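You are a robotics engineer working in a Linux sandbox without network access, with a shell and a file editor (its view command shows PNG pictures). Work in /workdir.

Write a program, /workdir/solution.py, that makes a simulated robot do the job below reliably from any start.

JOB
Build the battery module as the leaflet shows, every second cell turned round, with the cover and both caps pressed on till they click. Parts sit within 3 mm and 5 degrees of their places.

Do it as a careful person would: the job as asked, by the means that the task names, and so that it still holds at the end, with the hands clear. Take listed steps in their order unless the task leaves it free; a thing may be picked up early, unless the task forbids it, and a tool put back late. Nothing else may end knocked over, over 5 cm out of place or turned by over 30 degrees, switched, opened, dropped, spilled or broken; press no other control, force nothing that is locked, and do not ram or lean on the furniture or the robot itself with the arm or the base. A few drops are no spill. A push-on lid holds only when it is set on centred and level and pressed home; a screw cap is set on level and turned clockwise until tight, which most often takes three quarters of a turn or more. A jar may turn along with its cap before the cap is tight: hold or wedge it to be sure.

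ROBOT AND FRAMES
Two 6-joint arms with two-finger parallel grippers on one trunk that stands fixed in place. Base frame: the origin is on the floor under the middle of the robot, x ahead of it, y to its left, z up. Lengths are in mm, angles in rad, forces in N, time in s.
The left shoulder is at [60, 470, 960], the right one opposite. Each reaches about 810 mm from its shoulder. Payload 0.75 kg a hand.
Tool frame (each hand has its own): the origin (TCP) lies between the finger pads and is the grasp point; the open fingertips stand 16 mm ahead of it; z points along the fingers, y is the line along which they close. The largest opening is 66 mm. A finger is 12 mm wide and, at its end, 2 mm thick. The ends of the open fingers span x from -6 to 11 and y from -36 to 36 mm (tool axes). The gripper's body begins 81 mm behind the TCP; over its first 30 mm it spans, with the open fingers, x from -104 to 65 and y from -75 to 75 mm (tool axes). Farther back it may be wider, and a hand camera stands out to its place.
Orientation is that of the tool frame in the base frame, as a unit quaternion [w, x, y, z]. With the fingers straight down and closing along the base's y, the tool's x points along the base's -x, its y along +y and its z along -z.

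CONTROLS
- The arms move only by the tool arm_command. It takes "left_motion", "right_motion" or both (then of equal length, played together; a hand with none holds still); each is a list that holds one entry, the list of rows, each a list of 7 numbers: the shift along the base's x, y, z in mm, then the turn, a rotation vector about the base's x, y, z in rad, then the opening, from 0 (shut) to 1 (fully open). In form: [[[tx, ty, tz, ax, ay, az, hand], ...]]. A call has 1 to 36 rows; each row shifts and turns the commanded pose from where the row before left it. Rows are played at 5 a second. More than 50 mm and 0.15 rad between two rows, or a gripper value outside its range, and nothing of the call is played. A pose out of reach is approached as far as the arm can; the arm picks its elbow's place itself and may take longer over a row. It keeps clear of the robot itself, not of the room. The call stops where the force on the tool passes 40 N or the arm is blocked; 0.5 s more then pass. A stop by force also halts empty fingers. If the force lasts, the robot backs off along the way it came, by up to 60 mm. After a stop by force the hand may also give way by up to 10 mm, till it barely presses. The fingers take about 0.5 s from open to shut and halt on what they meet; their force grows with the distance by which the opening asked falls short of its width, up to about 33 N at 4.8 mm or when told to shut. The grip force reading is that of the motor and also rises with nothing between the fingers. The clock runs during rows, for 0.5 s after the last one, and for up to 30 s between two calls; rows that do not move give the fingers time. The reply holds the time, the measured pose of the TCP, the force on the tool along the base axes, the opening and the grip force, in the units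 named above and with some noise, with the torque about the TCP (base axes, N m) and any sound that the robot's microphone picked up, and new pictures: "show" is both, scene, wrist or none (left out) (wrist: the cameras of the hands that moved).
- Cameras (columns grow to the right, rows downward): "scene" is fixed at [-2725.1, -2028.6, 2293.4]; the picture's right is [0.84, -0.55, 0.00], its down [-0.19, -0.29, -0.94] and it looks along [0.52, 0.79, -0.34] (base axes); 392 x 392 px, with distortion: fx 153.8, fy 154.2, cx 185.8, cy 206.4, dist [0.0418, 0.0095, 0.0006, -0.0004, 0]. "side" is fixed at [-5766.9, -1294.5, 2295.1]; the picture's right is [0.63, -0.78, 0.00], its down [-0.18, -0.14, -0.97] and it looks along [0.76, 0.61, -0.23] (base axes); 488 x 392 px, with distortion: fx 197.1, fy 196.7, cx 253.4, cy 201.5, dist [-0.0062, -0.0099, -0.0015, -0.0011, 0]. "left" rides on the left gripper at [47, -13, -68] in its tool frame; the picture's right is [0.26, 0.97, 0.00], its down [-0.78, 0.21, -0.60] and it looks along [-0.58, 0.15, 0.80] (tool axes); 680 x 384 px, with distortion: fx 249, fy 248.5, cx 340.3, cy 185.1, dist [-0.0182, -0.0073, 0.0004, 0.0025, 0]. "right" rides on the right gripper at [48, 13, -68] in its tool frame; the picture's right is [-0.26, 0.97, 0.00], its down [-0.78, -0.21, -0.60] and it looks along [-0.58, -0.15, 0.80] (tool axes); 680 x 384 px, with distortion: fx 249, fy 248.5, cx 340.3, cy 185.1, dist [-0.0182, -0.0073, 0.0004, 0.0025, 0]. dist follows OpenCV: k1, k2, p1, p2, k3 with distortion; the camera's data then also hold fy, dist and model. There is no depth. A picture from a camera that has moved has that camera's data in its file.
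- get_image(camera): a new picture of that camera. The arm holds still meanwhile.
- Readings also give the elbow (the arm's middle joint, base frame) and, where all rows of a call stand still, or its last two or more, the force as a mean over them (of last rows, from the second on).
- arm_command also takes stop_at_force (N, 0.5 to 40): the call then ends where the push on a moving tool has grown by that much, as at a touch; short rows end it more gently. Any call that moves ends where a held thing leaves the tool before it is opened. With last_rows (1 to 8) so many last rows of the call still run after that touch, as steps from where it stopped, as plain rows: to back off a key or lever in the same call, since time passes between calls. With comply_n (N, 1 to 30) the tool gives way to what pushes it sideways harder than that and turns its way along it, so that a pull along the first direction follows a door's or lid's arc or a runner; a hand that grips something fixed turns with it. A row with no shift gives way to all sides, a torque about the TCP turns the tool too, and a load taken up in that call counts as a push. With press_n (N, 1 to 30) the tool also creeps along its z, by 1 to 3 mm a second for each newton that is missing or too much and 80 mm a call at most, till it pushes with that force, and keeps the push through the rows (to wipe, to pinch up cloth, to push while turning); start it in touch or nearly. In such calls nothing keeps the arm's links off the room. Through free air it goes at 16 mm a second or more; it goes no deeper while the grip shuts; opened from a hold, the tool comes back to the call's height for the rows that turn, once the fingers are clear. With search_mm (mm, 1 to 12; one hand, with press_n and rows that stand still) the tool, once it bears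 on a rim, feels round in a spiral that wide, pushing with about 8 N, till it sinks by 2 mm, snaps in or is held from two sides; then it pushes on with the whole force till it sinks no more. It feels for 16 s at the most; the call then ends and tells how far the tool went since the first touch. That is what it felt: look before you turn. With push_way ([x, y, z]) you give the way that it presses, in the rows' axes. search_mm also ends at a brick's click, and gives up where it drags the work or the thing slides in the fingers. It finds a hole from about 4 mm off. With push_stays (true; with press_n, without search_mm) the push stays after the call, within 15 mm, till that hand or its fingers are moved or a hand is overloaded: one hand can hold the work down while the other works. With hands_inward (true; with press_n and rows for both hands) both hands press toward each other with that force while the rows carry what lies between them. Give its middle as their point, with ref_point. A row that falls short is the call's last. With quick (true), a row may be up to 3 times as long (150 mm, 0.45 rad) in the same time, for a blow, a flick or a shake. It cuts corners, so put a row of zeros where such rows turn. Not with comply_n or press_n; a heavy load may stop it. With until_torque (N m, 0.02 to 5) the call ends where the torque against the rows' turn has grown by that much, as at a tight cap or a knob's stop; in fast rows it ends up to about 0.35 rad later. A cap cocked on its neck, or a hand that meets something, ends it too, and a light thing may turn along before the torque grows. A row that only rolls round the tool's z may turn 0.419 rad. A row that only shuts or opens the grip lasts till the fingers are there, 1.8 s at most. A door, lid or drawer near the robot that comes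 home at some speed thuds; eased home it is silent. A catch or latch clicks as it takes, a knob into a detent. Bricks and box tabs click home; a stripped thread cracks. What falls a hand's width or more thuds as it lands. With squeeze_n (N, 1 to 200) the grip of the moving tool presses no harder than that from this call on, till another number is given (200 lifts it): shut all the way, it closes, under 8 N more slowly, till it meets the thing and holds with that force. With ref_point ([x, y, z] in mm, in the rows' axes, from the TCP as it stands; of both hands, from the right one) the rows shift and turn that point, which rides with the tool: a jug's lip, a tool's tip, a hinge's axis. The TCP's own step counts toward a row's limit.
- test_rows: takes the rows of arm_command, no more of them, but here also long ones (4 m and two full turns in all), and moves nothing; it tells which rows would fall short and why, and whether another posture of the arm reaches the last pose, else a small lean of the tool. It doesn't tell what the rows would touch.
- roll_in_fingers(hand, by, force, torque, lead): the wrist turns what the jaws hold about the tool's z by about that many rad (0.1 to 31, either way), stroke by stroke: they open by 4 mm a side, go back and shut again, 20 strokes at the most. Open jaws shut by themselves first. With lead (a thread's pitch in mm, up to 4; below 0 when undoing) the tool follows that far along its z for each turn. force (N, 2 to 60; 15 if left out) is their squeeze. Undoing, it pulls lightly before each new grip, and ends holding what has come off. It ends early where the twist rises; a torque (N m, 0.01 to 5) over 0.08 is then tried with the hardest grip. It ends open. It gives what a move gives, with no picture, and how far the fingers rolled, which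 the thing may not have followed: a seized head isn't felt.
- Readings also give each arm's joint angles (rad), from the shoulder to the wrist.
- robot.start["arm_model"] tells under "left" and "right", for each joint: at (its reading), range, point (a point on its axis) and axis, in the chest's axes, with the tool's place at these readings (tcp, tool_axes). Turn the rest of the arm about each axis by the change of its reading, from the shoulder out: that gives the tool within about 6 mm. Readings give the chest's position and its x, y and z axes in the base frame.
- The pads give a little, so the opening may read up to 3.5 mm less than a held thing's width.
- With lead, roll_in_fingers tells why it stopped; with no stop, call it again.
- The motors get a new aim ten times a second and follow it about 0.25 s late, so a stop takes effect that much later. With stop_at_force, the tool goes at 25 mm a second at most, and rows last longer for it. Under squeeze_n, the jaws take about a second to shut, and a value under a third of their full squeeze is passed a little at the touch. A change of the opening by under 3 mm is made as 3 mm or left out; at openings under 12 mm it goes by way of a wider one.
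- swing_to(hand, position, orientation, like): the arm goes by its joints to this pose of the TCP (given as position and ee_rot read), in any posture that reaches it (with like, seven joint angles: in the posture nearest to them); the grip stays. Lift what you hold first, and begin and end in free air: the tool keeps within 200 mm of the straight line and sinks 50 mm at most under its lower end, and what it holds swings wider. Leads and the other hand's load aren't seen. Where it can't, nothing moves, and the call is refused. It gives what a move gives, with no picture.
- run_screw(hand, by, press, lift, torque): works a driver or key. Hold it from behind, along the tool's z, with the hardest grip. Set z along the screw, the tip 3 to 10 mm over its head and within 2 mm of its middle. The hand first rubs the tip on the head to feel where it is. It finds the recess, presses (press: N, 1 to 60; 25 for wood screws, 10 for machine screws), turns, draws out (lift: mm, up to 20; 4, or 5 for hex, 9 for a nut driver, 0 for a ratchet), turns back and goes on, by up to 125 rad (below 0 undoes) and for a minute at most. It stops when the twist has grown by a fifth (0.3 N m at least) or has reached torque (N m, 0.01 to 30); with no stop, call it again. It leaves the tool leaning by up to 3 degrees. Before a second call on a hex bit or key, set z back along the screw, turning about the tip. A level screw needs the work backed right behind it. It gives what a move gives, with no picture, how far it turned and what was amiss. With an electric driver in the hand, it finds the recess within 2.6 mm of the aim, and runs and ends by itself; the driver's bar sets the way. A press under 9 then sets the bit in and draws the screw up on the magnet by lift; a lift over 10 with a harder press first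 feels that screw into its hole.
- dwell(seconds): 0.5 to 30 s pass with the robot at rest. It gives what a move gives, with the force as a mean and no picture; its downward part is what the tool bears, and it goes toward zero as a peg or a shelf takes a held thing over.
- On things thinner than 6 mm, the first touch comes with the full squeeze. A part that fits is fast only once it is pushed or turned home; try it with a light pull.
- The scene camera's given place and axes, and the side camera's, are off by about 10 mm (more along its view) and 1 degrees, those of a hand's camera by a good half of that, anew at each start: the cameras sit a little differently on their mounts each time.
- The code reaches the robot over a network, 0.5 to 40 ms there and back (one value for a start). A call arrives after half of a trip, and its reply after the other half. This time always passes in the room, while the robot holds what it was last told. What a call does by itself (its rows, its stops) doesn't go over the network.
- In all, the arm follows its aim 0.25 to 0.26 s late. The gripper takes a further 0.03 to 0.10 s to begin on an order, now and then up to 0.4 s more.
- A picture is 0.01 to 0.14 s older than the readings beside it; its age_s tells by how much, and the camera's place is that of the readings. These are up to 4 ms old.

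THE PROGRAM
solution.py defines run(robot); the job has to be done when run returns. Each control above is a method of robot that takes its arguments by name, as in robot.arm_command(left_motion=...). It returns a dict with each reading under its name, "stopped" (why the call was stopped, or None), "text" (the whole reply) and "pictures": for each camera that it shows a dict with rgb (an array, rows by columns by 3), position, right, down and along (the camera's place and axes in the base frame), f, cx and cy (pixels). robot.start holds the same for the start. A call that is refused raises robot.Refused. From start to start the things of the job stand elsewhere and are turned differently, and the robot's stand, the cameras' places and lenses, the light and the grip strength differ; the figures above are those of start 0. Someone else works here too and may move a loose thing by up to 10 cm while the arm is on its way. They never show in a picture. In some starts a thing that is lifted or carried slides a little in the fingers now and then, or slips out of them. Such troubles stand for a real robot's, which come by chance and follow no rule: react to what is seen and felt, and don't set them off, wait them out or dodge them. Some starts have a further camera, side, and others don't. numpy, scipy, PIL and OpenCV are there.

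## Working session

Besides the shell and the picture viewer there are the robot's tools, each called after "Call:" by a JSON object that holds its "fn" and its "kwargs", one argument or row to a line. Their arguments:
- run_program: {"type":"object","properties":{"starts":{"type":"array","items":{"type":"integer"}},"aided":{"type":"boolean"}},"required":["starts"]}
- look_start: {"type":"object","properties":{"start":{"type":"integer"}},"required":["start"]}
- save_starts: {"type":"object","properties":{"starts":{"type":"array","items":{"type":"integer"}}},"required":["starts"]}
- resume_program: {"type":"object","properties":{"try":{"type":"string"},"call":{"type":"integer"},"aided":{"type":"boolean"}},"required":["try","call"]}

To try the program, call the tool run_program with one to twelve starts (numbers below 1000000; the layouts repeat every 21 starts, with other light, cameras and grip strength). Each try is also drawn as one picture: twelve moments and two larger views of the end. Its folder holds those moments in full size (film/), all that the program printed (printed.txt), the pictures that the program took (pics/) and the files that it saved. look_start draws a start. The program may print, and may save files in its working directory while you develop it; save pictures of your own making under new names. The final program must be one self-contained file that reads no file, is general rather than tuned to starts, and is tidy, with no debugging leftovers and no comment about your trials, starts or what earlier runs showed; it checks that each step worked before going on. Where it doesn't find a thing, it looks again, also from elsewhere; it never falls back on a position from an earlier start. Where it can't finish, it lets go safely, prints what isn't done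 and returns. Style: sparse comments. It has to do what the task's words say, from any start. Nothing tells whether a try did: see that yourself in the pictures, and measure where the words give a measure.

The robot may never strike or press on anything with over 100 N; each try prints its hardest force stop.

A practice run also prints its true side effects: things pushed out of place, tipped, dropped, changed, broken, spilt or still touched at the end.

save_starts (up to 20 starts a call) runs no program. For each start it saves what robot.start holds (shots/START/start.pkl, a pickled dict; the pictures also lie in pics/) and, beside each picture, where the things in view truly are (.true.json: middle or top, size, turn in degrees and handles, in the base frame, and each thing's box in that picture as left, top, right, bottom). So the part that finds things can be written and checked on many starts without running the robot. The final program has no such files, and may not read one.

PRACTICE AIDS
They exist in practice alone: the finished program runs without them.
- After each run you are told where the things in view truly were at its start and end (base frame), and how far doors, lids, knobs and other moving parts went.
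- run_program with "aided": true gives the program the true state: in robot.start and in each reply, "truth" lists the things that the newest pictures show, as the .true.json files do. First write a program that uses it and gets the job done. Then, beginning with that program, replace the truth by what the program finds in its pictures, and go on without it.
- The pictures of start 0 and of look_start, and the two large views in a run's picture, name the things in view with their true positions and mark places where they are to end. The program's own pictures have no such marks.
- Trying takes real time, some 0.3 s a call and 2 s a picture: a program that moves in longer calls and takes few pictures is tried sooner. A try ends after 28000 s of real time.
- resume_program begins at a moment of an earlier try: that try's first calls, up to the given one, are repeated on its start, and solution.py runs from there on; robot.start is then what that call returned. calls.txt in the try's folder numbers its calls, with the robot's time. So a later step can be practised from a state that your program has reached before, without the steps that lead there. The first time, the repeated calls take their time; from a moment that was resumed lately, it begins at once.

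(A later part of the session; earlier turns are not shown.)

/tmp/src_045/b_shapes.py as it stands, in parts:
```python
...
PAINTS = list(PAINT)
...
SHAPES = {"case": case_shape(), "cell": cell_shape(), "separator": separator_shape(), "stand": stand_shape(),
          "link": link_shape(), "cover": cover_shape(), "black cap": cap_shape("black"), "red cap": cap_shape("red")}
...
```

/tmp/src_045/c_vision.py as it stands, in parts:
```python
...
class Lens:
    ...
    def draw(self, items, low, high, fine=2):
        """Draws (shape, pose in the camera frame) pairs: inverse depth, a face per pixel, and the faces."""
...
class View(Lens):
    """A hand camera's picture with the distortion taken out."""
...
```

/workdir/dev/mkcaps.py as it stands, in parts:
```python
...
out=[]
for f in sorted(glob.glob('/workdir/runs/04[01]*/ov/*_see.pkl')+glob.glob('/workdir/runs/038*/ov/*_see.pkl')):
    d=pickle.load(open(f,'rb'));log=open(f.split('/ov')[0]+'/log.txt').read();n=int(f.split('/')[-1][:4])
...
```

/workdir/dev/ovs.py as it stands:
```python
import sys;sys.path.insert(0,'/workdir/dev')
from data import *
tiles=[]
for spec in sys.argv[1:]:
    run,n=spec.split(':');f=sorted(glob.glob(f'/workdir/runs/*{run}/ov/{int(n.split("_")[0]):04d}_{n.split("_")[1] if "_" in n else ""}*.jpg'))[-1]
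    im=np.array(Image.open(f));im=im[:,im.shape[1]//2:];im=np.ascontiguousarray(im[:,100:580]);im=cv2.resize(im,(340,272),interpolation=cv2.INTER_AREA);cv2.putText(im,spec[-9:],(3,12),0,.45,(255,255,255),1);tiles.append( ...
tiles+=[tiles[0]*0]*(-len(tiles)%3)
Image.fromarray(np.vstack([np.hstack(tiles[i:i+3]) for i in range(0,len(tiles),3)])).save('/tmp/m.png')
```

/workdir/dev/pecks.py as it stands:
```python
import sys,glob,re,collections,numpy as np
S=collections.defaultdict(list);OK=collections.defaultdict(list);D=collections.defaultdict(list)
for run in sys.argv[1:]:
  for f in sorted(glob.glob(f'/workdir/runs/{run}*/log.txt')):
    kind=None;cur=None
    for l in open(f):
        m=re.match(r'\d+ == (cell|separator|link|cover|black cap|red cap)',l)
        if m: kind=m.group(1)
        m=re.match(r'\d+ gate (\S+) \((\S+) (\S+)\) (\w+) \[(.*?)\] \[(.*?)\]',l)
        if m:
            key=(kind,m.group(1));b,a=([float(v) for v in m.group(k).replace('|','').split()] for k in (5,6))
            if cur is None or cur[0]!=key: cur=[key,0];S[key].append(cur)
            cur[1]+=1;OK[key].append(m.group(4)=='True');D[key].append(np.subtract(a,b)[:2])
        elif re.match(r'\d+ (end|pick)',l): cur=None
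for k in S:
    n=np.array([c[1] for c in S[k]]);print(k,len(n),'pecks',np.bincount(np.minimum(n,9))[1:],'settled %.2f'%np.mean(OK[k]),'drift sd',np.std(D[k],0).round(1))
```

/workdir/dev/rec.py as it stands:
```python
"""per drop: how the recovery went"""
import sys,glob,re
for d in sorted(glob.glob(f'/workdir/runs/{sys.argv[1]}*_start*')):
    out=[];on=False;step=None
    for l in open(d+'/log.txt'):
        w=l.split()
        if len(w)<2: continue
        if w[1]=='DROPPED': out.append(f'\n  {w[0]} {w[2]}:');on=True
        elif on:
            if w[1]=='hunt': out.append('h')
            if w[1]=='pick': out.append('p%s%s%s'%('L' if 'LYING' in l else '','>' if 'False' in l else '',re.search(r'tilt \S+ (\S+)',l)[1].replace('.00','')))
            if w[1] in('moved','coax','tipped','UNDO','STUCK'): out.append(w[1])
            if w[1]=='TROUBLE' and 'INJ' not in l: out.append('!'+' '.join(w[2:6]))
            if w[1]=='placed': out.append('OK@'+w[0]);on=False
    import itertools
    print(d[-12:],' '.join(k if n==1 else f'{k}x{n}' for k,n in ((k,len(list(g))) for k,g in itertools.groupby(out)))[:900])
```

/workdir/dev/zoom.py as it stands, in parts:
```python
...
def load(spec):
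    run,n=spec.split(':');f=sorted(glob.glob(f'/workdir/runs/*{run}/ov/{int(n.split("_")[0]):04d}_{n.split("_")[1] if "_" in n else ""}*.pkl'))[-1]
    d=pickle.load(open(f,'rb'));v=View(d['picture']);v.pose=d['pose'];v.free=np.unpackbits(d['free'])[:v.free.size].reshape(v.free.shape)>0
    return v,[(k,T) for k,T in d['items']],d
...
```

Call:
{"fn": "run_program", "kwargs": {
  "starts": [2106,2107,2108,2109,2111,2112,2113,2114],
  "aided": true
}}

```text
start 2106: the program ran to its end; ended at 2372 s after 678 calls; force stops 0; side effects: none; picture: runs/045_start2106/film.png
truly, at the start (base frame, mm): slim prismatic cell middle [379.0, 79.0, 795.0], turned -81.0 degrees; slim prismatic cell middle [630.0, 182.0, 795.0], turned -167.0 degrees; slim prismatic cell middle [455.0, 163.0, 795.0], turned -94.0 degrees; slim prismatic cell middle [430.0, 288.0, 795.0], turned 143.0 degrees; cell separator middle [481.0, -250.0, 792.0], turned -85.0 degrees; push-on link middle [405.0, -199.0, 748.0], turned 81.0 degrees; cell separator middle [485.0, -310.0, 792.0], turned -85.0 degrees; push-on link middle [619.0, -138.0, 748.0], turned 29.0 degrees; cell separator middle [490.0, -370.0, 792.0], turned -85.0 degrees; push-on link middle [286.0, -272.0, 748.0], turned 138.0 degrees; module cover middle [653.0, -334.0, 765.0], turned 73.0 degrees; black terminal cap middle [567.0, 310.0, 751.0], turned 166.0 degrees; red terminal cap middle [535.0, 388.0, 751.0], turned -124.0 degrees; module case middle [505.0, -50.0, 798.0], turned -90.0 degrees; separator stand middle [485.0, -310.0, 755.0], turned -85.0 degrees
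truly, at the end (base frame, mm): slim prismatic cell middle [505.0, -66.0, 808.0], turned -90.0 degrees; slim prismatic cell middle [504.0, -100.0, 808.0], turned 90.0 degrees; slim prismatic cell middle [505.0, -33.0, 808.0], turned 90.0 degrees; slim prismatic cell middle [505.0, 0.0, 808.0], turned -90.0 degrees; cell separator middle [385.0, -272.0, 741.0], turned -91.0 degrees; cell separator middle [504.0, -17.0, 819.0], turned -90.0 degrees; module cover middle [505.0, -50.0, 866.0], turned -90.0 degrees; black terminal cap middle [475.0, 0.0, 878.0], turned -67.0 degrees; red terminal cap middle [475.0, -99.0, 878.0], turned -160.0 degrees; separator stand middle [480.0, -317.0, 755.0], turned -92.0 degrees
finished ['separator 3']

start 2107: the program ran to its end; ended at 1662 s after 514 calls; force stops 0; side effects: none; picture: runs/045_start2107/film.png
truly, at the start (base frame, mm): slim prismatic cell middle [607.0, -171.0, 795.0], turned 125.0 degrees; slim prismatic cell middle [475.0, -2.0, 795.0], turned -68.0 degrees; slim prismatic cell middle [532.0, 97.0, 795.0], turned -163.0 degrees; slim prismatic cell middle [358.0, 110.0, 795.0], turned -114.0 degrees; cell separator middle [430.0, -389.0, 792.0], turned -111.0 degrees; push-on link middle [272.0, -323.0, 748.0], turned 166.0 degrees; cell separator middle [409.0, -445.0, 792.0], turned -111.0 degrees; push-on link middle [302.0, -240.0, 748.0], turned -130.0 degrees; cell separator middle [388.0, -502.0, 792.0], turned -111.0 degrees; push-on link middle [557.0, -314.0, 748.0], turned -24.0 degrees; module cover middle [582.0, -525.0, 765.0], turned -50.0 degrees; black terminal cap middle [389.0, 268.0, 751.0], turned -88.0 degrees; red terminal cap middle [599.0,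 173.0, 751.0], turned -92.0 degrees; module case middle [455.0, -200.0, 798.0], turned -90.0 degrees; separator stand middle [409.0, -445.0, 755.0], turned -111.0 degrees
truly, at the end (base frame, mm): slim prismatic cell middle [455.0, -216.0, 808.0], turned -90.0 degrees; slim prismatic cell middle [454.0, -150.0, 808.0], turned -90.0 degrees; slim prismatic cell middle [454.0, -250.0, 808.0], turned 90.0 degrees; slim prismatic cell middle [454.0, -183.0, 808.0], turned 90.0 degrees; cell separator middle [430.0, -389.0, 792.0], turned -111.0 degrees; push-on link middle [272.0, -323.0, 748.0], turned 166.0 degrees; cell separator middle [409.0, -445.0, 792.0], turned -111.0 degrees; push-on link middle [302.0, -240.0, 748.0], turned -130.0 degrees; cell separator middle [388.0, -502.0, 792.0], turned -111.0 degrees; module cover middle [582.0, -525.0, 765.0], turned -50.0 degrees; black terminal cap middle [389.0, 268.0, 751.0], turned -88.0 degrees; separator stand middle [409.0, -445.0, 755.0], turned -111.0 degrees; module case middle [455.0, -200.0, 798.0], turned -90.0 degrees
/workdir/main.py:1936: RuntimeWarning: invalid value encountered in arccos
  dbg("pick", step.name, arm.side, plan.thing.pose[:3, 3], "cost %.1f" % plan.cost, plan.tweak[1:3], plan.final, "tilt %.0f" % np.degrees(np.arccos(-T[2, 2])), held.width, "over %.1f q2 %.2f" % (arm.overload(q, held.weight), q[2]), "" if plan.thing.upright() else "LYING")  # DBG
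finished ['separator 1', 'separator 2']

start 2108: the program ran to its end; ended at 1634 s after 598 calls; force stops 1, the hardest at 40 N; side effects: none; picture: runs/045_start2108/film.png
truly, at the start (base frame, mm): slim prismatic cell middle [412.0, -11.0, 795.0], turned -15.0 degrees; slim prismatic cell middle [575.0, 108.0, 795.0], turned 70.0 degrees; slim prismatic cell middle [629.0, 236.0, 795.0], turned -98.0 degrees; slim prismatic cell middle [627.0, 345.0, 795.0], turned -74.0 degrees; cell separator middle [570.0, -245.0, 792.0], turned -96.0 degrees; push-on link middle [322.0, -140.0, 748.0], turned -84.0 degrees; cell separator middle [564.0, -305.0, 792.0], turned -96.0 degrees; push-on link middle [534.0, -512.0, 748.0], turned -28.0 degrees; cell separator middle [557.0, -365.0, 792.0], turned -96.0 degrees; push-on link middle [378.0, -391.0, 748.0], turned -12.0 degrees; module cover middle [709.0, -492.0, 765.0], turned 171.0 degrees; black terminal cap middle [440.0, 466.0, 751.0], turned 141.0 degrees; red terminal cap middle [401.0, 245.0, 751.0], turned 134.0 degrees; module case middle [505.0, -50.0, 798.0], turned -90.0 degrees; separator stand middle [564.0, -305.0, 755.0], turned -96.0 degrees
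truly, at the end (base frame, mm): slim prismatic cell middle [504.0, -66.0, 808.0], turned -90.0 degrees; slim prismatic cell middle [504.0, -100.0, 808.0], turned 90.0 degrees; slim prismatic cell middle [504.0, -33.0, 808.0], turned 90.0 degrees; slim prismatic cell middle [505.0, -1.0, 808.0], turned -90.0 degrees; cell separator middle [504.0, -82.0, 819.0], turned 90.0 degrees; module cover middle [504.0, -50.0, 866.0], turned -90.0 degrees; black terminal cap middle [475.0, 0.0, 878.0], turned -9.0 degrees; red terminal cap middle [474.0, -99.0, 878.0], turned -15.0 degrees; separator stand middle [563.0, -311.0, 755.0], turned -98.0 degrees
finished []

start 2109: the program ran to its end; ended at 2013 s after 638 calls; force stops 0; side effects: none; picture: runs/045_start2109/film.png
truly, at the start (base frame, mm): slim prismatic cell middle [387.0, -185.0, 795.0], turned -148.0 degrees; slim prismatic cell middle [660.0, 72.0, 795.0], turned -156.0 degrees; slim prismatic cell middle [412.0, 144.0, 795.0], turned -114.0 degrees; slim prismatic cell middle [541.0, 115.0, 795.0], turned -76.0 degrees; cell separator middle [509.0, -339.0, 792.0], turned -66.0 degrees; cell separator middle [534.0, -394.0, 792.0], turned -66.0 degrees; push-on link middle [749.0, -333.0, 748.0], turned -86.0 degrees; cell separator middle [558.0, -449.0, 792.0], turned -66.0 degrees; push-on link middle [668.0, -212.0, 748.0], turned -75.0 degrees; module cover middle [601.0, -647.0, 765.0], turned 105.0 degrees; black terminal cap middle [634.0, 217.0, 751.0], turned -141.0 degrees; red terminal cap middle [476.0, 381.0, 751.0], turned -167.0 degrees; module case middle [555.0, -150.0, 798.0], turned -90.0 degrees
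truly, at the end (base frame, mm): slim prismatic cell middle [555.0, -101.0, 808.0], turned -90.0 degrees; slim prismatic cell middle [555.0, -133.0, 808.0], turned 90.0 degrees; slim prismatic cell middle [554.0, -200.0, 808.0], turned 90.0 degrees; slim prismatic cell middle [555.0, -167.0, 808.0], turned -90.0 degrees; cell separator middle [553.0, -151.0, 819.0], turned 90.0 degrees; cell separator middle [555.0, -116.0, 819.0], turned -90.0 degrees; module cover middle [554.0, -150.0, 866.0], turned -90.0 degrees; black terminal cap middle [524.0, -101.0, 878.0], turned 158.0 degrees; red terminal cap middle [525.0, -200.0, 878.0], turned 164.0 degrees; separator stand middle [545.0, -402.0, 755.0], turned -57.0 degrees
/workdir/main.py:1936: RuntimeWarning: invalid value encountered in arccos
  dbg("pick", step.name, arm.side, plan.thing.pose[:3, 3], "cost %.1f" % plan.cost, plan.tweak[1:3], plan.final, "tilt %.0f" % np.degrees(np.arccos(-T[2, 2])), held.width, "over %.1f q2 %.2f" % (arm.overload(q, held.weight), q[2]), "" if plan.thing.upright() else "LYING")  # DBG
finished []

start 2111: the program ran to its end; ended at 1605 s after 568 calls; force stops 0; side effects: none; picture: runs/045_start2111/film.png
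truly, at the start (base frame, mm): slim prismatic cell middle [670.0, -125.0, 795.0], turned -44.0 degrees; slim prismatic cell middle [558.0, 8.0, 795.0], turned 10.0 degrees; slim prismatic cell middle [378.0, 0.0, 795.0], turned -117.0 degrees; slim prismatic cell middle [435.0, 233.0, 795.0], turned -170.0 degrees; cell separator middle [504.0, -372.0, 792.0], turned -57.0 degrees; push-on link middle [427.0, -233.0, 748.0], turned -54.0 degrees; cell separator middle [536.0, -422.0, 792.0], turned -57.0 degrees; cell separator middle [568.0, -473.0, 792.0], turned -57.0 degrees; push-on link middle [321.0, -322.0, 748.0], turned -71.0 degrees; module cover middle [754.0, -384.0, 765.0], turned -95.0 degrees; module case middle [555.0, -150.0, 798.0], turned -90.0 degrees
truly, at the end (base frame, mm): slim prismatic cell middle [555.0, -134.0, 808.0], turned 90.0 degrees; slim prismatic cell middle [555.0, -100.0, 808.0], turned -90.0 degrees; cell separator middle [554.0, -117.0, 819.0], turned -89.0 degrees; module cover middle [555.0, -150.0, 866.0], turned -90.0 degrees; black terminal cap middle [525.0, -101.0, 878.0], turned 80.0 degrees; red terminal cap middle [525.0, -200.0, 878.0], turned -106.0 degrees; separator stand middle [536.0, -422.0, 755.0], turned -57.0 degrees
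finished []

start 2112: the program ran to its end; ended at 1574 s after 509 calls; force stops 0; side effects: none; picture: runs/045_start2112/film.png
truly, at the start (base frame, mm): slim prismatic cell middle [637.0, -81.0, 795.0], turned 180.0 degrees; slim prismatic cell middle [438.0, 99.0, 795.0], turned -20.0 degrees; slim prismatic cell middle [583.0, 202.0, 795.0], turned 165.0 degrees; slim prismatic cell middle [493.0, 233.0, 795.0], turned -63.0 degrees; cell separator middle [400.0, -205.0, 792.0], turned -61.0 degrees; push-on link middle [607.0, -239.0, 748.0], turned -2.0 degrees; cell separator middle [430.0, -258.0, 792.0], turned -61.0 degrees; push-on link middle [378.0, -423.0, 748.0], turned 84.0 degrees; cell separator middle [459.0, -310.0, 792.0], turned -61.0 degrees; push-on link middle [513.0, -397.0, 748.0], turned 126.0 degrees; module cover middle [637.0, -379.0, 765.0], turned -69.0 degrees; black terminal cap middle [662.0, 306.0, 751.0], turned 122.0 degrees; red terminal cap middle [469.0, 303.0, 751.0], turned -21.0 degrees; separator stand middle [430.0, -258.0, 755.0], turned -61.0 degrees; module case middle [505.0, -50.0, 798.0], turned -90.0 degrees
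truly, at the end (base frame, mm): slim prismatic cell middle [504.0, -33.0, 808.0], turned 90.0 degrees; slim prismatic cell middle [505.0, -66.0, 808.0], turned -90.0 degrees; slim prismatic cell middle [504.0, 0.0, 808.0], turned -90.0 degrees; slim prismatic cell middle [504.0, -99.0, 808.0], turned 90.0 degrees; cell separator middle [503.0, -84.0, 819.0], turned -90.0 degrees; cell separator middle [504.0, -49.0, 819.0], turned -90.0 degrees; module cover middle [504.0, -50.0, 866.0], turned -90.0 degrees; black terminal cap middle [475.0, 0.0, 878.0], turned 92.0 degrees; red terminal cap middle [474.0, -99.0, 878.0], turned -171.0 degrees; separator stand middle [430.0, -259.0, 755.0], turned -61.0 degrees
/workdir/main.py:1936: RuntimeWarning: invalid value encountered in arccos
  dbg("pick", step.name, arm.side, plan.thing.pose[:3, 3], "cost %.1f" % plan.cost, plan.tweak[1:3], plan.final, "tilt %.0f" % np.degrees(np.arccos(-T[2, 2])), held.width, "over %.1f q2 %.2f" % (arm.overload(q, held.weight), q[2]), "" if plan.thing.upright() else "LYING")  # DBG
finished []

start 2113: the program ran to its end; ended at 1692 s after 603 calls; force stops 0; side effects: none; picture: runs/045_start2113/film.png
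truly, at the start (base frame, mm): slim prismatic cell middle [360.0, -91.0, 795.0], turned -3.0 degrees; slim prismatic cell middle [533.0, 84.0, 795.0], turned 106.0 degrees; slim prismatic cell middle [496.0, 229.0, 795.0], turned 2.0 degrees; slim prismatic cell middle [541.0, 390.0, 795.0], turned -174.0 degrees; cell separator middle [406.0, -252.0, 792.0], turned -67.0 degrees; push-on link middle [598.0, -441.0, 748.0], turned 126.0 degrees; cell separator middle [430.0, -307.0, 792.0], turned -67.0 degrees; push-on link middle [604.0, -115.0, 748.0], turned -77.0 degrees; cell separator middle [453.0, -363.0, 792.0], turned -67.0 degrees; push-on link middle [294.0, -313.0, 748.0], turned 56.0 degrees; module cover middle [565.0, -318.0, 765.0], turned -90.0 degrees; black terminal cap middle [478.0, 417.0, 751.0], turned 101.0 degrees; red terminal cap middle [378.0, 210.0, 751.0], turned 134.0 degrees; module case middle [455.0, -100.0, 798.0], turned -90.0 degrees; separator stand middle [430.0, -307.0, 755.0], turned -67.0 degrees
truly, at the end (base frame, mm): slim prismatic cell middle [455.0, -50.0, 808.0], turned -90.0 degrees; slim prismatic cell middle [455.0, -150.0, 808.0], turned 90.0 degrees; slim prismatic cell middle [455.0, -116.0, 808.0], turned -90.0 degrees; slim prismatic cell middle [455.0, -83.0, 808.0], turned 90.0 degrees; cell separator middle [454.0, -100.0, 819.0], turned -90.0 degrees; cell separator middle [423.0, -337.0, 771.0], turned 63.0 degrees; cell separator middle [454.0, -68.0, 819.0], turned -90.0 degrees; module cover middle [455.0, -100.0, 866.0], turned -90.0 degrees; red terminal cap middle [425.0, -149.0, 878.0], turned 87.0 degrees; separator stand middle [414.0, -293.0, 755.0], turned -68.0 degrees
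finished ['separator 3']

start 2114: the program ran to its end; ended at 1676 s after 558 calls; force stops 0; side effects: none; picture: runs/045_start2114/film.png
truly, at the start (base frame, mm): slim prismatic cell middle [385.0, -376.0, 795.0], turned 180.0 degrees; slim prismatic cell middle [494.0, -77.0, 795.0], turned -61.0 degrees; slim prismatic cell middle [614.0, -24.0, 795.0], turned 128.0 degrees; slim prismatic cell middle [326.0, 152.0, 795.0], turned -27.0 degrees; cell separator middle [563.0, -433.0, 792.0], turned -110.0 degrees; push-on link middle [295.0, -413.0, 748.0], turned -38.0 degrees; cell separator middle [542.0, -489.0, 792.0], turned -110.0 degrees; cell separator middle [522.0, -545.0, 792.0], turned -110.0 degrees; push-on link middle [670.0, -511.0, 748.0], turned 56.0 degrees; module cover middle [313.0, -664.0, 765.0], turned -169.0 degrees; black terminal cap middle [527.0, 280.0, 751.0], turned 159.0 degrees; red terminal cap middle [443.0, 294.0, 751.0], turned -159.0 degrees; module case middle [505.0, -250.0, 798.0], turned -90.0 degrees; separator stand middle [542.0, -489.0, 755.0], turned -110.0 degrees
truly, at the end (base frame, mm): slim prismatic cell middle [505.0, -200.0, 808.0], turned -90.0 degrees; module cover middle [504.0, -250.0, 866.0], turned -90.0 degrees; black terminal cap middle [474.0, -200.0, 878.0], turned -27.0 degrees; red terminal cap middle [474.0, -299.0, 878.0], turned -148.0 degrees; separator stand middle [542.0, -489.0, 755.0], turned -110.0 degrees; module case middle [504.0, -250.0, 798.0], turned -90.0 degrees
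finished []
```

```bash
cd /workdir; python3 dev/rec.py 045; python3 dev/pecks.py 045; for r in 2106 2107 2113; do grep -h "STUCK" -A3 runs/045_start$r/log.txt | cut -c1-200 | grep -v "^[0-9]* ==" | head -8; done
```

```text
45_start2106 
  224 separator: h p3 !the separator does not p3 h !missed the separator p3 !the separator does not p3 OK@280 
  290 separator: h p3 OK@344 
  432 link: h p16.20 OK@457 
  559 black: h pL>24 pL24 OK@595 
  617 red: h pL>24 pL24 OK@653
45_start2107 
  61 cell: h p28 OK@94
45_start2108 
  186 separator: h p3 OK@223 
  235 separator: h p3 OK@257 
  269 separator: h pL24 !the separator does not coax h pL24 OK@306 
  342 link: h p16.20 OK@364
45_start2109 
  56 cell: h p>28 p28 OK@99 
  209 separator: hx3 p3 OK@250 
  264 separator: hx2 p3 !the separator does not pL3 !the hand does not p3 OK@313 
  420 link: h p18.20 OK@443 
  493 black: h p24 OK@524 
  548 red: h pL>24 p24 moved pL>24 pL24 OK@610
45_start2111 
  224 separator: hx2 p3 OK@249 
  258 separator: h pL>24 pL24 OK@306 
  405 cover: h p56 OK@428 
  451 black: h pL>24 pL24 OK@492
45_start2112 
  31 cell: hx4 p28 OK@68 
  177 cell: h p>28 p28 OK@229 
  289 separator: h p3 OK@310
45_start2113 
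  244 separator: hx12 pL3 !the hand does not pL3 !the separator does not !no way to pick hx14 STUCK p18.20 OK@343 
  466 black: h pL>24 pL24 OK@510 
  535 red: h pL>24 pL24 OK@579
45_start2114 
  52 cell: h p28 OK@78 
  88 cell: hx2 p28 OK@121 
  248 separator: UNDO hx2 pL24 OK@304 
  337 link: h p18.20 OK@356 
  429 black: h pL>24 p24 OK@471 
  495 red: h pL>24 pL24 OK@532
('cell', '95') 32 pecks [31  1] settled 1.00 drift sd [1.7 1.7]
('cell', '56') 32 pecks [30  1  0  0  0  0  0  0  1] settled 0.90 drift sd [1.6 1.8]
('cell', '18') 32 pecks [32] settled 0.91 drift sd [1.8 1.7]
('separator', '76.50') 19 pecks [13  3  2  0  1] settled 1.00 drift sd [1.8 1.2]
('separator', '36') 19 pecks [18  1] settled 0.90 drift sd [2.3 1.5]
('link', '12') 21 pecks [21] settled 0.95 drift sd [1.  1.4]
('cover', '8.20') 7 pecks [6 0 0 0 0 0 0 0 1] settled 0.94 drift sd [0.7 0.6]
('black cap', '6') 7 pecks [6 0 1] settled 0.78 drift sd [0.6 0.5]
('red cap', '6') 7 pecks [7] settled 0.86 drift sd [0.5 0.5]
387 STUCK the separator 3 does not get into its place
389 pick link 1-2 right (254.4 -179.2 740.0) cost 2.6 0 8 True tilt 45 16.20 over 0.0 q2 1.37 
395 at pick [-0.0 -0.9 0.6 | 0.2 -0.0 0.3]
354 STUCK the separator 1 does not get into its place
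356 pick separator 2 right (424.8 -394.4 745.7) cost 2.0 0 8 True tilt 15 3 over 0.0 q2 2.18 
363 hunt separator (435.0 -395.0) True
--
508 STUCK the separator 2 does not get into its place
512 FINISHED ['separator 1', 'separator 2']
324 STUCK no separator found
326 pick link 1-2 right (294.4 -317.0 740.0) cost 0.9 0 8 True tilt 25 18.20 over 0.0 q2 2.02 
332 at pick [-0.1 1.0 0.4 | 0.1 -0.0 0.0]
```

```bash
cd /workdir; awk '/== separator 1/{f=1} f' runs/045_start2107/log.txt | cut -c1-170 | grep -v "==" | head -36; echo; awk '/== separator 3/{f=1} f' runs/045_start2106/log.txt | cut -c1-170 | grep -v "==" | head -30
```

```text
181 pick separator 1 right (424.8 -394.5 746.0) cost 0.4 0 8 True tilt 0 3 over 0.0 q2 2.00 
186 TROUBLE the separator does not show as expected
186 pick separator 1 right (403.0 -450.6 746.0) cost 0.4 0 8 True tilt 0 3 over 0.0 q2 2.09 
192 TROUBLE the separator does not show as expected
192 pick separator 1 right (381.4 -506.6 746.0) cost 0.4 0 8 True tilt 0 3 over 0.0 q2 2.17 
199 hunt separator (380.0 -555.0) True
201 hunt separator (305.0 -430.0) True
203 hunt separator (485.0 -555.0) True
206 hunt separator (170.0 -665.0) True
206 TROUBLE the separator does not show as expected
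206 pick separator 1 right (425.0 -394.0 746.0) cost 0.4 0 8 True tilt 0 3 over 0.0 q2 1.98 
213 hunt separator (435.0 -395.0) True
215 hunt separator (310.0 -345.0) True
217 hunt separator (445.0 -520.0) True
217 TROUBLE the separator does not show as expected
217 pick separator 1 right (403.4 -450.6 746.0) cost 0.4 0 8 True tilt 0 3 over 0.0 q2 2.11 
223 TROUBLE the separator does not show as expected
223 pick separator 1 right (424.8 -394.6 745.8) cost 0.5 0 8 True tilt 15 3 over 0.0 q2 2.16 
231 hunt separator (435.0 -395.0) True
233 hunt separator (300.0 -455.0) True
235 hunt separator (545.0 -395.0) True
237 hunt separator (305.0 -170.0) True
237 TROUBLE the separator does not show as expected
237 pick separator 1 right (381.6 -506.6 746.0) cost 0.6 0 8 True tilt 0 3 over 0.0 q2 2.19 
245 hunt separator (380.0 -555.0) True
247 hunt separator (410.0 -425.0) True
247 TROUBLE the separator does not show as expected
247 pick separator 1 right (424.8 -394.5 745.8) cost 0.5 0 8 True tilt 15 3 over 0.0 q2 1.80 
254 hunt separator (435.0 -395.0) True
254 TROUBLE the separator does not show as expected
254 pick separator 1 right (403.1 -450.6 746.0) cost 0.7 0 8 True tilt 15 3 over 0.0 q2 1.91 
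259 TROUBLE the separator does not show as expected
259 pick separator 1 right (403.1 -450.9 746.0) cost 0.7 0 8 True tilt 15 3 over 0.0 q2 2.28 
264 TROUBLE the separator does not show as expected
264 pick separator 1 right (381.4 -506.5 746.0) cost 0.8 0 8 True tilt 15 3 over 0.0 q2 1.99 
272 hunt separator (380.0 -555.0) True

346 TROUBLE no way to pick the separator
348 TROUBLE no way to pick the separator
350 TROUBLE no way to pick the separator
352 TROUBLE no way to pick the separator
354 TROUBLE no way to pick the separator
357 TROUBLE no way to pick the separator
359 TROUBLE no way to pick the separator
361 TROUBLE no way to pick the separator
363 TROUBLE no way to pick the separator
365 TROUBLE no way to pick the separator
368 TROUBLE no way to pick the separator
370 TROUBLE no way to pick the separator
372 TROUBLE no way to pick the separator
374 TROUBLE no way to pick the separator
376 TROUBLE no way to pick the separator
379 TROUBLE no way to pick the separator
381 TROUBLE no way to pick the separator
383 TROUBLE no way to pick the separator
385 TROUBLE no way to pick the separator
387 TROUBLE no way to pick the separator
387 STUCK the separator 3 does not get into its place
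389 pick link 1-2 right (254.4 -179.2 740.0) cost 2.6 0 8 True tilt 45 16.20 over 0.0 q2 1.37 
395 at pick [-0.0 -0.9 0.6 | 0.2 -0.0 0.3]
396 width 14.80 [-0.1 -0.7 0.7 | 0.1 -0.0 0.3]
397 grip 1.00 35 [0.0 0.1 -0.1 | 0.8 0.0 -0.2] 14.80
397 place link 1-2 (538.7 -15.0 852.1) cost 1.3 7 True over 0.0 q2 0.89
400 grip 0.97 33 [0.0 -0.0 -0.0 | 0.0 -0.0 0.0] 14.80
408 gate 12 (0.0 0.0) False [0.1 0.7 1.3 | 0.2 0.1 0.0] [1.2 -0.2 -6.5 | -0.3 -0.5 0.1]
408 end [1.2 -0.2 5.5 | -0.3 -0.5 0.1] (6.9 10.1 -1.3)
412 placed 0.70 1.31 0.02 0.20 true (1.0 1.0 0.0)
```

```bash
cd /workdir/dev; python3 t_see.py separator 045_start2107:184 045_start2107:189 045_start2107:195 2>&1 | cut -c1-200; ls ../runs/045_start2107/ov | grep -E "^0(18|19)" | grep jpg | tr '\n' ' '; python3 ovs.py 045_start2107:184 045_start2107:186 045_start2107:189 045_start2106:346 045_start2106:348 045_start2106:350
```

```text
045_start2107:184
  dist 170 spotted 0 seen 6.14 agree [0.87 0.5  0.  ] [ 424.78 -394.51  792.61] [ 0. -0.  1.]
    fit (np.float64(1.0), np.int64(167), array([0.87, 0.5 , 0.  ]))
    measure False
  dist 177 spotted 0 seen 4.54 agree [0.55 0.85 0.  ] [ 403.2  -450.45  792.58] [ 0. -0.  1.]
    fit (np.float64(0.93), np.int64(106), array([0.56, 0.84, 0.  ]))
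    measure True
  dist 201 spotted 0 seen 2.96 agree [0.67 0.89 0.  ] [ 381.47 -506.6   792.58] [-0. -0.  1.]
    fit (np.float64(0.81), np.int64(116), array([0.67, 0.88, 0.  ]))
    measure True
  truth [(array([ 430., -389.,  792.]), -111.0), (array([ 409., -445.,  792.]), -111.0), (array([ 388., -502.,  792.]), -111.0)]
Traceback (most recent call last):
  File "/workdir/dev/t_see.py", line 19, in <module>
    job,arm,view,rec=load(spec);W=job.world;view.pose=arm.pose(view.q)@arm.mount
                     ~~~~^^^^^^
  File "/workdir/dev/t_see.py", line 11, in load
    rec=pickle.load(open(f'{d}/ov/{n:04d}_see.pkl','rb'))
                    ~~~~^^^^^^^^^^^^^^^^^^^^^^^^^^^^^^^^
FileNotFoundError: [Errno 2] No such file or directory: '/workdir/runs/045_start2107/ov/0189_see.pkl'
0181_see.jpg 0184_see.jpg 0186_see.jpg 0190_see.jpg 0192_see.jpg 0195_see.jpg 0197_see.jpg 0199_see.jpg Traceback (most recent call last):
  File "/workdir/dev/ovs.py", line 5, in <module>
    run,n=spec.split(':');f=sorted(glob.glob(f'/workdir/runs/*{run}/ov/{int(n.split("_")[0]):04d}_{n.split("_")[1] if "_" in n else ""}*.jpg'))[-1]
                            ~~~~~~~~~~~~~~~~~~~~~~~~~~~~~~~~~~~~~~~~~~~~~~~~~~~~~~~~~~~~~~~~~~~~~~~~~~~~~~~~~~~~~~~~~~~~~~~~~~~~~~~~~~~~~~~~~~~^^^^
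IndexError: list index out of range
```

View /tmp/m.png

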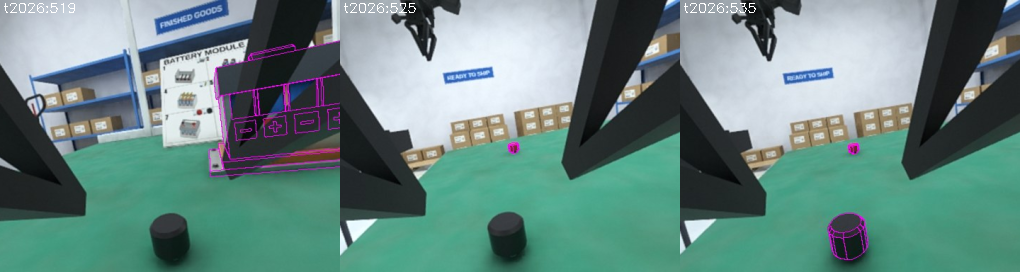

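```bash
cd /workdir/dev; cat > hue.py <<'E'
"""hue.py RUN:n ... -> /tmp/m.png picture and its hue classes"""
from zoom import *
C=np.uint8([(0,140,0),(0,0,255),(255,0,0),(255,128,0),(255,255,0),(0,0,0),(128,128,128),(255,255,255)]);t=[]
for spec in sys.argv[1:]:
    v,items,d=load(spec);t.append(np.vstack([cv2.resize(np.ascontiguousarray(a[::-1,::-1][:,100:580]),(340,272),interpolation=cv2.INTER_AREA) for a in (np.uint8(v.image),C[v.hues])]))
Image.fromarray(np.hstack(t)).save('/tmp/m.png')
E
python3 hue.py 045_start2107:184 045_start2107:186 045_start2107:195
```

```text
(no output)
```

View /tmp/m.png

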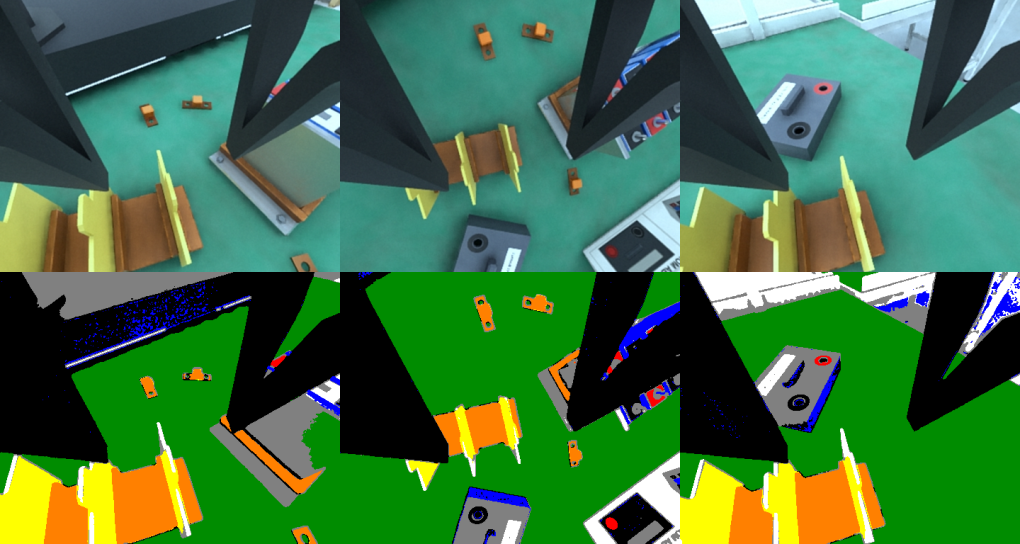

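```bash
cd /workdir/dev; ls ../shots | tr '\n' ' '; grep -n "^PAINT" -A8 ../src/b_shapes.py | cut -c1-200; cat > cast.py <<'E'
"""median colour of each paint, per run and camera, from the see-snapshots"""
from zoom import *
import random
out={}
for d in sorted(glob.glob('/workdir/runs/04[1345]_*')+glob.glob('/workdir/runs/037_*')):
    fs=sorted(glob.glob(d+'/ov/*_see.pkl'));random.seed(0);random.shuffle(fs);acc={}
    for f in fs[:24]:
        r=pickle.load(open(f,'rb'));v=View(r['picture']);v.pose=r['pose'];free=np.unpackbits(r['free'])[:v.free.size].reshape(v.free.shape)>0
        side='R' if (free[:,:340].mean()>free[:,340:].mean()) else 'L'
        items=[(SHAPES[k],T) for k,T in r['items'] if k];_,index,faces=v.draw(items,(0,0),v.size,1);paint=faces[index,1].astype(int)
        pure=(cv2.morphologyEx(index,cv2.MORPH_GRADIENT,np.ones((3,3)))==0)&free
        for p in ('yellow','white','cover','blue','red','case','wood','copper'):
            m=pure&(paint==PAINTS.index(p))
            if m.sum()>100: acc.setdefault((side,p),[]).append(np.median(v.image[m],0))
        m=(index==0)&free&(v.hues==GREEN)
        if m.sum()>3000: acc.setdefault((side,'mat'),[]).append(np.median(v.image[m],0))
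        m=cv2.erode(np.uint8(v.free&~free),np.ones((15,15)))>0;m&=v.image.max(2)<70
        if m.sum()>1000: acc.setdefault((side,'finger'),[]).append(np.mean(v.image[m],0))
    out[d[-9:]]={k:np.array(a) for k,a in acc.items()}
pickle.dump(out,open('/tmp/cast.pkl','wb'))
E
time python3 cast.py; python3 - <<'E'
import pickle,numpy as np
o=pickle.load(open('/tmp/cast.pkl','rb'));P=('mat','finger','white','cover','yellow')
print(P,'as R/G B/G G')
for r,a in o.items():
    for s in 'LR':
        f=lambda c:'%.2f %.2f %3.0f'%(np.median(c[:,0]/c[:,1]),np.median(c[:,2]/c[:,1]),np.median(c[:,1]))
        if (s,'mat') in a and r[-4:]>'2' and r[-4:].isdigit(): print(r[-4:],s,' | '.join(f(a[s,p]) if (s,p) in a else ' '*13 for p in P))
E
```

```text
0 1 10 11 12 13 14 15 16 17 18 19 2 20 3 4 5 6 7 8 9 3:PAINT = dict(mat=(70, 145, 108), blue=(38, 105, 205), red=(215, 55, 50), black=(38, 38, 40), white=(225, 225, 225),
4-             vent=(105, 105, 108), steel=(140, 140, 138), case=(160, 160, 160), floor=(190, 190, 195),
5-             wood=(185, 105, 45), yellow=(230, 215, 95), orange=(245, 140, 55), copper=(170, 95, 48),
6-             cover=(95, 98, 110), handle=(75, 78, 88), pit=(35, 60, 45), ring=(55, 55, 60), hole=(12, 12, 12))
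7:PAINTS = list(PAINT)
8-PITCH, POST = 33.0, 30.0
9-
10-
11-def hull(points, paint):
12-    points = np.asarray(points, float)
13-    solid, faces, seen = ConvexHull(points), [], []
14-    for plane in solid.equations:
15-        if all(np.abs(plane - other).max() > 1e-4 for other in seen):
('mat', 'finger', 'white', 'cover', 'yellow') as R/G B/G G
2016 L 0.51 0.78 148 | 0.92 0.93  36 | 1.00 1.01 242 | 0.89 1.01  80 |              
2016 R 0.51 0.76 143 | 0.96 0.92  38 | 0.99 0.99 228 | 0.91 1.00  74 | 1.14 0.42 169
2017 L 0.52 0.78 148 | 0.96 0.94  38 | 1.00 1.00 229 | 0.85 0.99  72 | 1.13 0.41 164
2017 R 0.52 0.76 151 | 0.98 0.92  43 | 1.01 0.98 231 | 0.97 1.02 104 | 1.14 0.47 159
2018 L 0.50 0.77 144 | 0.94 0.93  37 | 1.00 1.00 222 | 0.96 1.04  96 | 1.15 0.39 165
2018 R 0.51 0.78 150 | 0.95 0.93  37 | 0.99 1.00 226 | 0.95 1.04 112 | 1.13 0.46 166
2019 L 0.52 0.78 150 | 0.92 0.94  38 | 1.00 1.00 239 | 0.92 1.02  98 | 1.10 0.43 211
2019 R 0.53 0.79 141 | 0.96 0.96  41 | 1.01 1.00 232 | 0.96 1.06 103 | 1.12 0.44 180
2020 L 0.53 0.75 142 | 0.94 0.91  35 | 0.99 1.00 248 | 0.94 1.01  84 |              
2020 R 0.52 0.72 150 | 0.98 0.87  42 | 1.00 0.95 250 | 0.97 0.97 101 | 1.13 0.39 186
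2021 L 0.48 0.84 135 | 0.88 1.04  35 | 0.96 1.03 226 | 0.88 1.13  72 | 1.06 0.46 154
2021 R 0.48 0.85 127 | 0.89 1.04  37 | 0.95 1.05 182 | 0.90 1.14  84 | 1.06 0.51 153
2026 L 0.49 0.83 146 | 0.89 1.01  38 | 0.96 1.01 243 | 0.88 1.08  77 | 1.06 0.53 171
2026 R 0.56 0.84 152 | 0.90 1.01  31 | 0.95 1.03 201 | 0.90 1.10  98 | 1.09 0.52 117
2034 L 0.53 0.75 129 | 0.97 0.91  36 | 1.00 0.97 240 | 0.98 1.03  95 | 1.15 0.40 195
2034 R 0.52 0.81 151 | 0.92 0.98  38 | 0.97 1.01 240 | 0.93 1.05  99 | 1.08 0.61 175
2106 L 0.52 0.79 144 | 0.93 0.96  42 | 1.00 1.00 242 | 0.93 1.06  89 | 1.10 0.52 191
2106 R 0.53 0.79 139 | 0.97 0.95  41 | 1.01 0.99 226 | 0.95 1.03  84 | 1.06 0.68 122
2107 R 0.43 0.90 158 | 0.75 1.10  45 | 0.85 1.00 255 | 0.78 1.21 120 | 0.95 0.46 172
2108 L 0.54 0.78 139 | 0.99 0.95  36 | 1.01 1.00 243 | 0.97 1.04  93 | 1.15 0.40 190
2108 R 0.53 0.77 155 | 0.96 0.92  42 | 1.00 0.97 234 | 0.96 1.03  90 | 1.12 0.50 191
2109 L 0.53 0.76 158 | 0.93 0.90  45 | 1.00 1.00 255 |               |              
2109 R 0.53 0.76 166 | 0.99 0.91  46 | 1.00 0.99 254 | 0.98 1.01 104 | 1.14 0.43 180
2111 L 0.50 0.83 128 | 0.89 1.00  32 | 0.98 1.06 194 | 0.94 1.11 133 |              
2111 R 0.49 0.83 142 | 0.93 1.02  40 | 0.98 1.04 201 | 0.93 1.12  86 | 1.09 0.51 173
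2112 L 0.55 0.76 145 | 1.00 0.93  42 | 1.00 0.98 253 | 1.01 1.03 123 | 1.10 0.46 232
2112 R 0.54 0.77 162 | 0.99 0.93  48 | 1.01 0.99 247 | 0.97 1.02 102 | 1.17 0.53 170
2113 L 0.53 0.77 130 | 0.98 0.94  42 | 1.03 0.99 236 | 0.97 1.03  71 |              
2113 R 0.52 0.80 150 | 0.97 0.96  44 | 0.99 1.00 248 | 0.96 1.07 108 | 1.12 0.44 203
2114 L 0.50 0.85 148 | 0.89 1.05  37 | 1.00 1.00 255 |               |              
2114 R 0.53 0.81 130 | 0.98 0.99  32 | 1.02 1.02 212 | 0.97 1.10  82 | 1.14 0.53 138
real	0m53.923s
user	0m52.099s
sys	0m3.829s
```

Call:
{"fn": "save_starts", "kwargs": {
  "starts": [5000,5001,5002,5003,5004,5005,5006,5007,5008,5009,5010,5011,5012,5013,5014,5015,5016,5017,5018,5019]
}}

```text
shots/5000: start.pkl, pics/000_scene.true.json, pics/000_right.true.json, pics/000_left.true.json
shots/5001: start.pkl, pics/000_scene.true.json, pics/000_right.true.json, pics/000_left.true.json
shots/5002: start.pkl, pics/000_scene.true.json, pics/000_right.true.json, pics/000_left.true.json
shots/5003: start.pkl, pics/000_scene.true.json, pics/000_right.true.json, pics/000_left.true.json
shots/5004: start.pkl, pics/000_scene.true.json, pics/000_right.true.json, pics/000_left.true.json
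shots/5005: start.pkl, pics/000_scene.true.json, pics/000_right.true.json, pics/000_left.true.json
shots/5006: start.pkl, pics/000_scene.true.json, pics/000_right.true.json, pics/000_left.true.json
shots/5007: start.pkl, pics/000_scene.true.json, pics/000_right.true.json, pics/000_left.true.json, pics/000_side.true.json
shots/5008: start.pkl, pics/000_scene.true.json, pics/000_right.true.json, pics/000_left.true.json
shots/5009: start.pkl, pics/000_scene.true.json, pics/000_right.true.json, pics/000_left.true.json
shots/5010: start.pkl, pics/000_scene.true.json, pics/000_right.true.json, pics/000_left.true.json
shots/5011: start.pkl, pics/000_scene.true.json, pics/000_right.true.json, pics/000_left.true.json
shots/5012: start.pkl, pics/000_scene.true.json, pics/000_right.true.json, pics/000_left.true.json, pics/000_side.true.json
shots/5013: start.pkl, pics/000_scene.true.json, pics/000_right.true.json, pics/000_left.true.json, pics/000_side.true.json
shots/5014: start.pkl, pics/000_scene.true.json, pics/000_right.true.json, pics/000_left.true.json, pics/000_side.true.json
shots/5015: start.pkl, pics/000_scene.true.json, pics/000_right.true.json, pics/000_left.true.json
shots/5016: start.pkl, pics/000_scene.true.json, pics/000_right.true.json, pics/000_left.true.json, pics/000_side.true.json
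shots/5017: start.pkl, pics/000_scene.true.json, pics/000_right.true.json, pics/000_left.true.json
shots/5018: start.pkl, pics/000_scene.true.json, pics/000_right.true.json, pics/000_left.true.json, pics/000_side.true.json
shots/5019: start.pkl, pics/000_scene.true.json, pics/000_right.true.json, pics/000_left.true.json
```

Call:
{"fn": "save_starts", "kwargs": {
  "starts": [5020,5021,5022,5023,5024,5025,5026,5027,5028,5029,5030,5031,5032,5033,5034,5035,5036,5037,5038,5039]
}}

```text
shots/5020: start.pkl, pics/000_scene.true.json, pics/000_right.true.json, pics/000_left.true.json
shots/5021: start.pkl, pics/000_scene.true.json, pics/000_right.true.json, pics/000_left.true.json, pics/000_side.true.json
shots/5022: start.pkl, pics/000_scene.true.json, pics/000_right.true.json, pics/000_left.true.json
shots/5023: start.pkl, pics/000_scene.true.json, pics/000_right.true.json, pics/000_left.true.json
shots/5024: start.pkl, pics/000_scene.true.json, pics/000_right.true.json, pics/000_left.true.json
shots/5025: start.pkl, pics/000_scene.true.json, pics/000_right.true.json, pics/000_left.true.json
shots/5026: start.pkl, pics/000_scene.true.json, pics/000_right.true.json, pics/000_left.true.json
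shots/5027: start.pkl, pics/000_scene.true.json, pics/000_right.true.json, pics/000_left.true.json
shots/5028: start.pkl, pics/000_scene.true.json, pics/000_right.true.json, pics/000_left.true.json
shots/5029: start.pkl, pics/000_scene.true.json, pics/000_right.true.json, pics/000_left.true.json, pics/000_side.true.json
shots/5030: start.pkl, pics/000_scene.true.json, pics/000_right.true.json, pics/000_left.true.json
shots/5031: start.pkl, pics/000_scene.true.json, pics/000_right.true.json, pics/000_left.true.json
shots/5032: start.pkl, pics/000_scene.true.json, pics/000_right.true.json, pics/000_left.true.json
shots/5033: start.pkl, pics/000_scene.true.json, pics/000_right.true.json, pics/000_left.true.json
shots/5034: start.pkl, pics/000_scene.true.json, pics/000_right.true.json, pics/000_left.true.json
shots/5035: start.pkl, pics/000_scene.true.json, pics/000_right.true.json, pics/000_left.true.json, pics/000_side.true.json
shots/5036: start.pkl, pics/000_scene.true.json, pics/000_right.true.json, pics/000_left.true.json, pics/000_side.true.json
shots/5037: start.pkl, pics/000_scene.true.json, pics/000_right.true.json, pics/000_left.true.json, pics/000_side.true.json
shots/5038: start.pkl, pics/000_scene.true.json, pics/000_right.true.json, pics/000_left.true.json
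shots/5039: start.pkl, pics/000_scene.true.json, pics/000_right.true.json, pics/000_left.true.json, pics/000_side.true.json
```

Call:
{"fn": "save_starts", "kwargs": {
  "starts": [5040,5041,5042,5043,5044,5045,5046,5047,5048,5049,5050,5051,5052,5053,5054,5055,5056,5057,5058,2107]
}}

```text
shots/5040: start.pkl, pics/000_scene.true.json, pics/000_right.true.json, pics/000_left.true.json
shots/5041: start.pkl, pics/000_scene.true.json, pics/000_right.true.json, pics/000_left.true.json
shots/5042: start.pkl, pics/000_scene.true.json, pics/000_right.true.json, pics/000_left.true.json
shots/5043: start.pkl, pics/000_scene.true.json, pics/000_right.true.json, pics/000_left.true.json
shots/5044: start.pkl, pics/000_scene.true.json, pics/000_right.true.json, pics/000_left.true.json
shots/5045: start.pkl, pics/000_scene.true.json, pics/000_right.true.json, pics/000_left.true.json
shots/5046: start.pkl, pics/000_scene.true.json, pics/000_right.true.json, pics/000_left.true.json
shots/5047: start.pkl, pics/000_scene.true.json, pics/000_right.true.json, pics/000_left.true.json
shots/5048: start.pkl, pics/000_scene.true.json, pics/000_right.true.json, pics/000_left.true.json
shots/5049: start.pkl, pics/000_scene.true.json, pics/000_right.true.json, pics/000_left.true.json, pics/000_side.true.json
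shots/5050: start.pkl, pics/000_scene.true.json, pics/000_right.true.json, pics/000_left.true.json
shots/5051: start.pkl, pics/000_scene.true.json, pics/000_right.true.json, pics/000_left.true.json, pics/000_side.true.json
shots/5052: start.pkl, pics/000_scene.true.json, pics/000_right.true.json, pics/000_left.true.json
shots/5053: start.pkl, pics/000_scene.true.json, pics/000_right.true.json, pics/000_left.true.json
shots/5054: start.pkl, pics/000_scene.true.json, pics/000_right.true.json, pics/000_left.true.json
shots/5055: start.pkl, pics/000_scene.true.json, pics/000_right.true.json, pics/000_left.true.json
shots/5056: start.pkl, pics/000_scene.true.json, pics/000_right.true.json, pics/000_left.true.json
shots/5057: start.pkl, pics/000_scene.true.json, pics/000_right.true.json, pics/000_left.true.json
shots/5058: start.pkl, pics/000_scene.true.json, pics/000_right.true.json, pics/000_left.true.json
shots/2107: start.pkl, pics/000_scene.true.json, pics/000_right.true.json, pics/000_left.true.json
```

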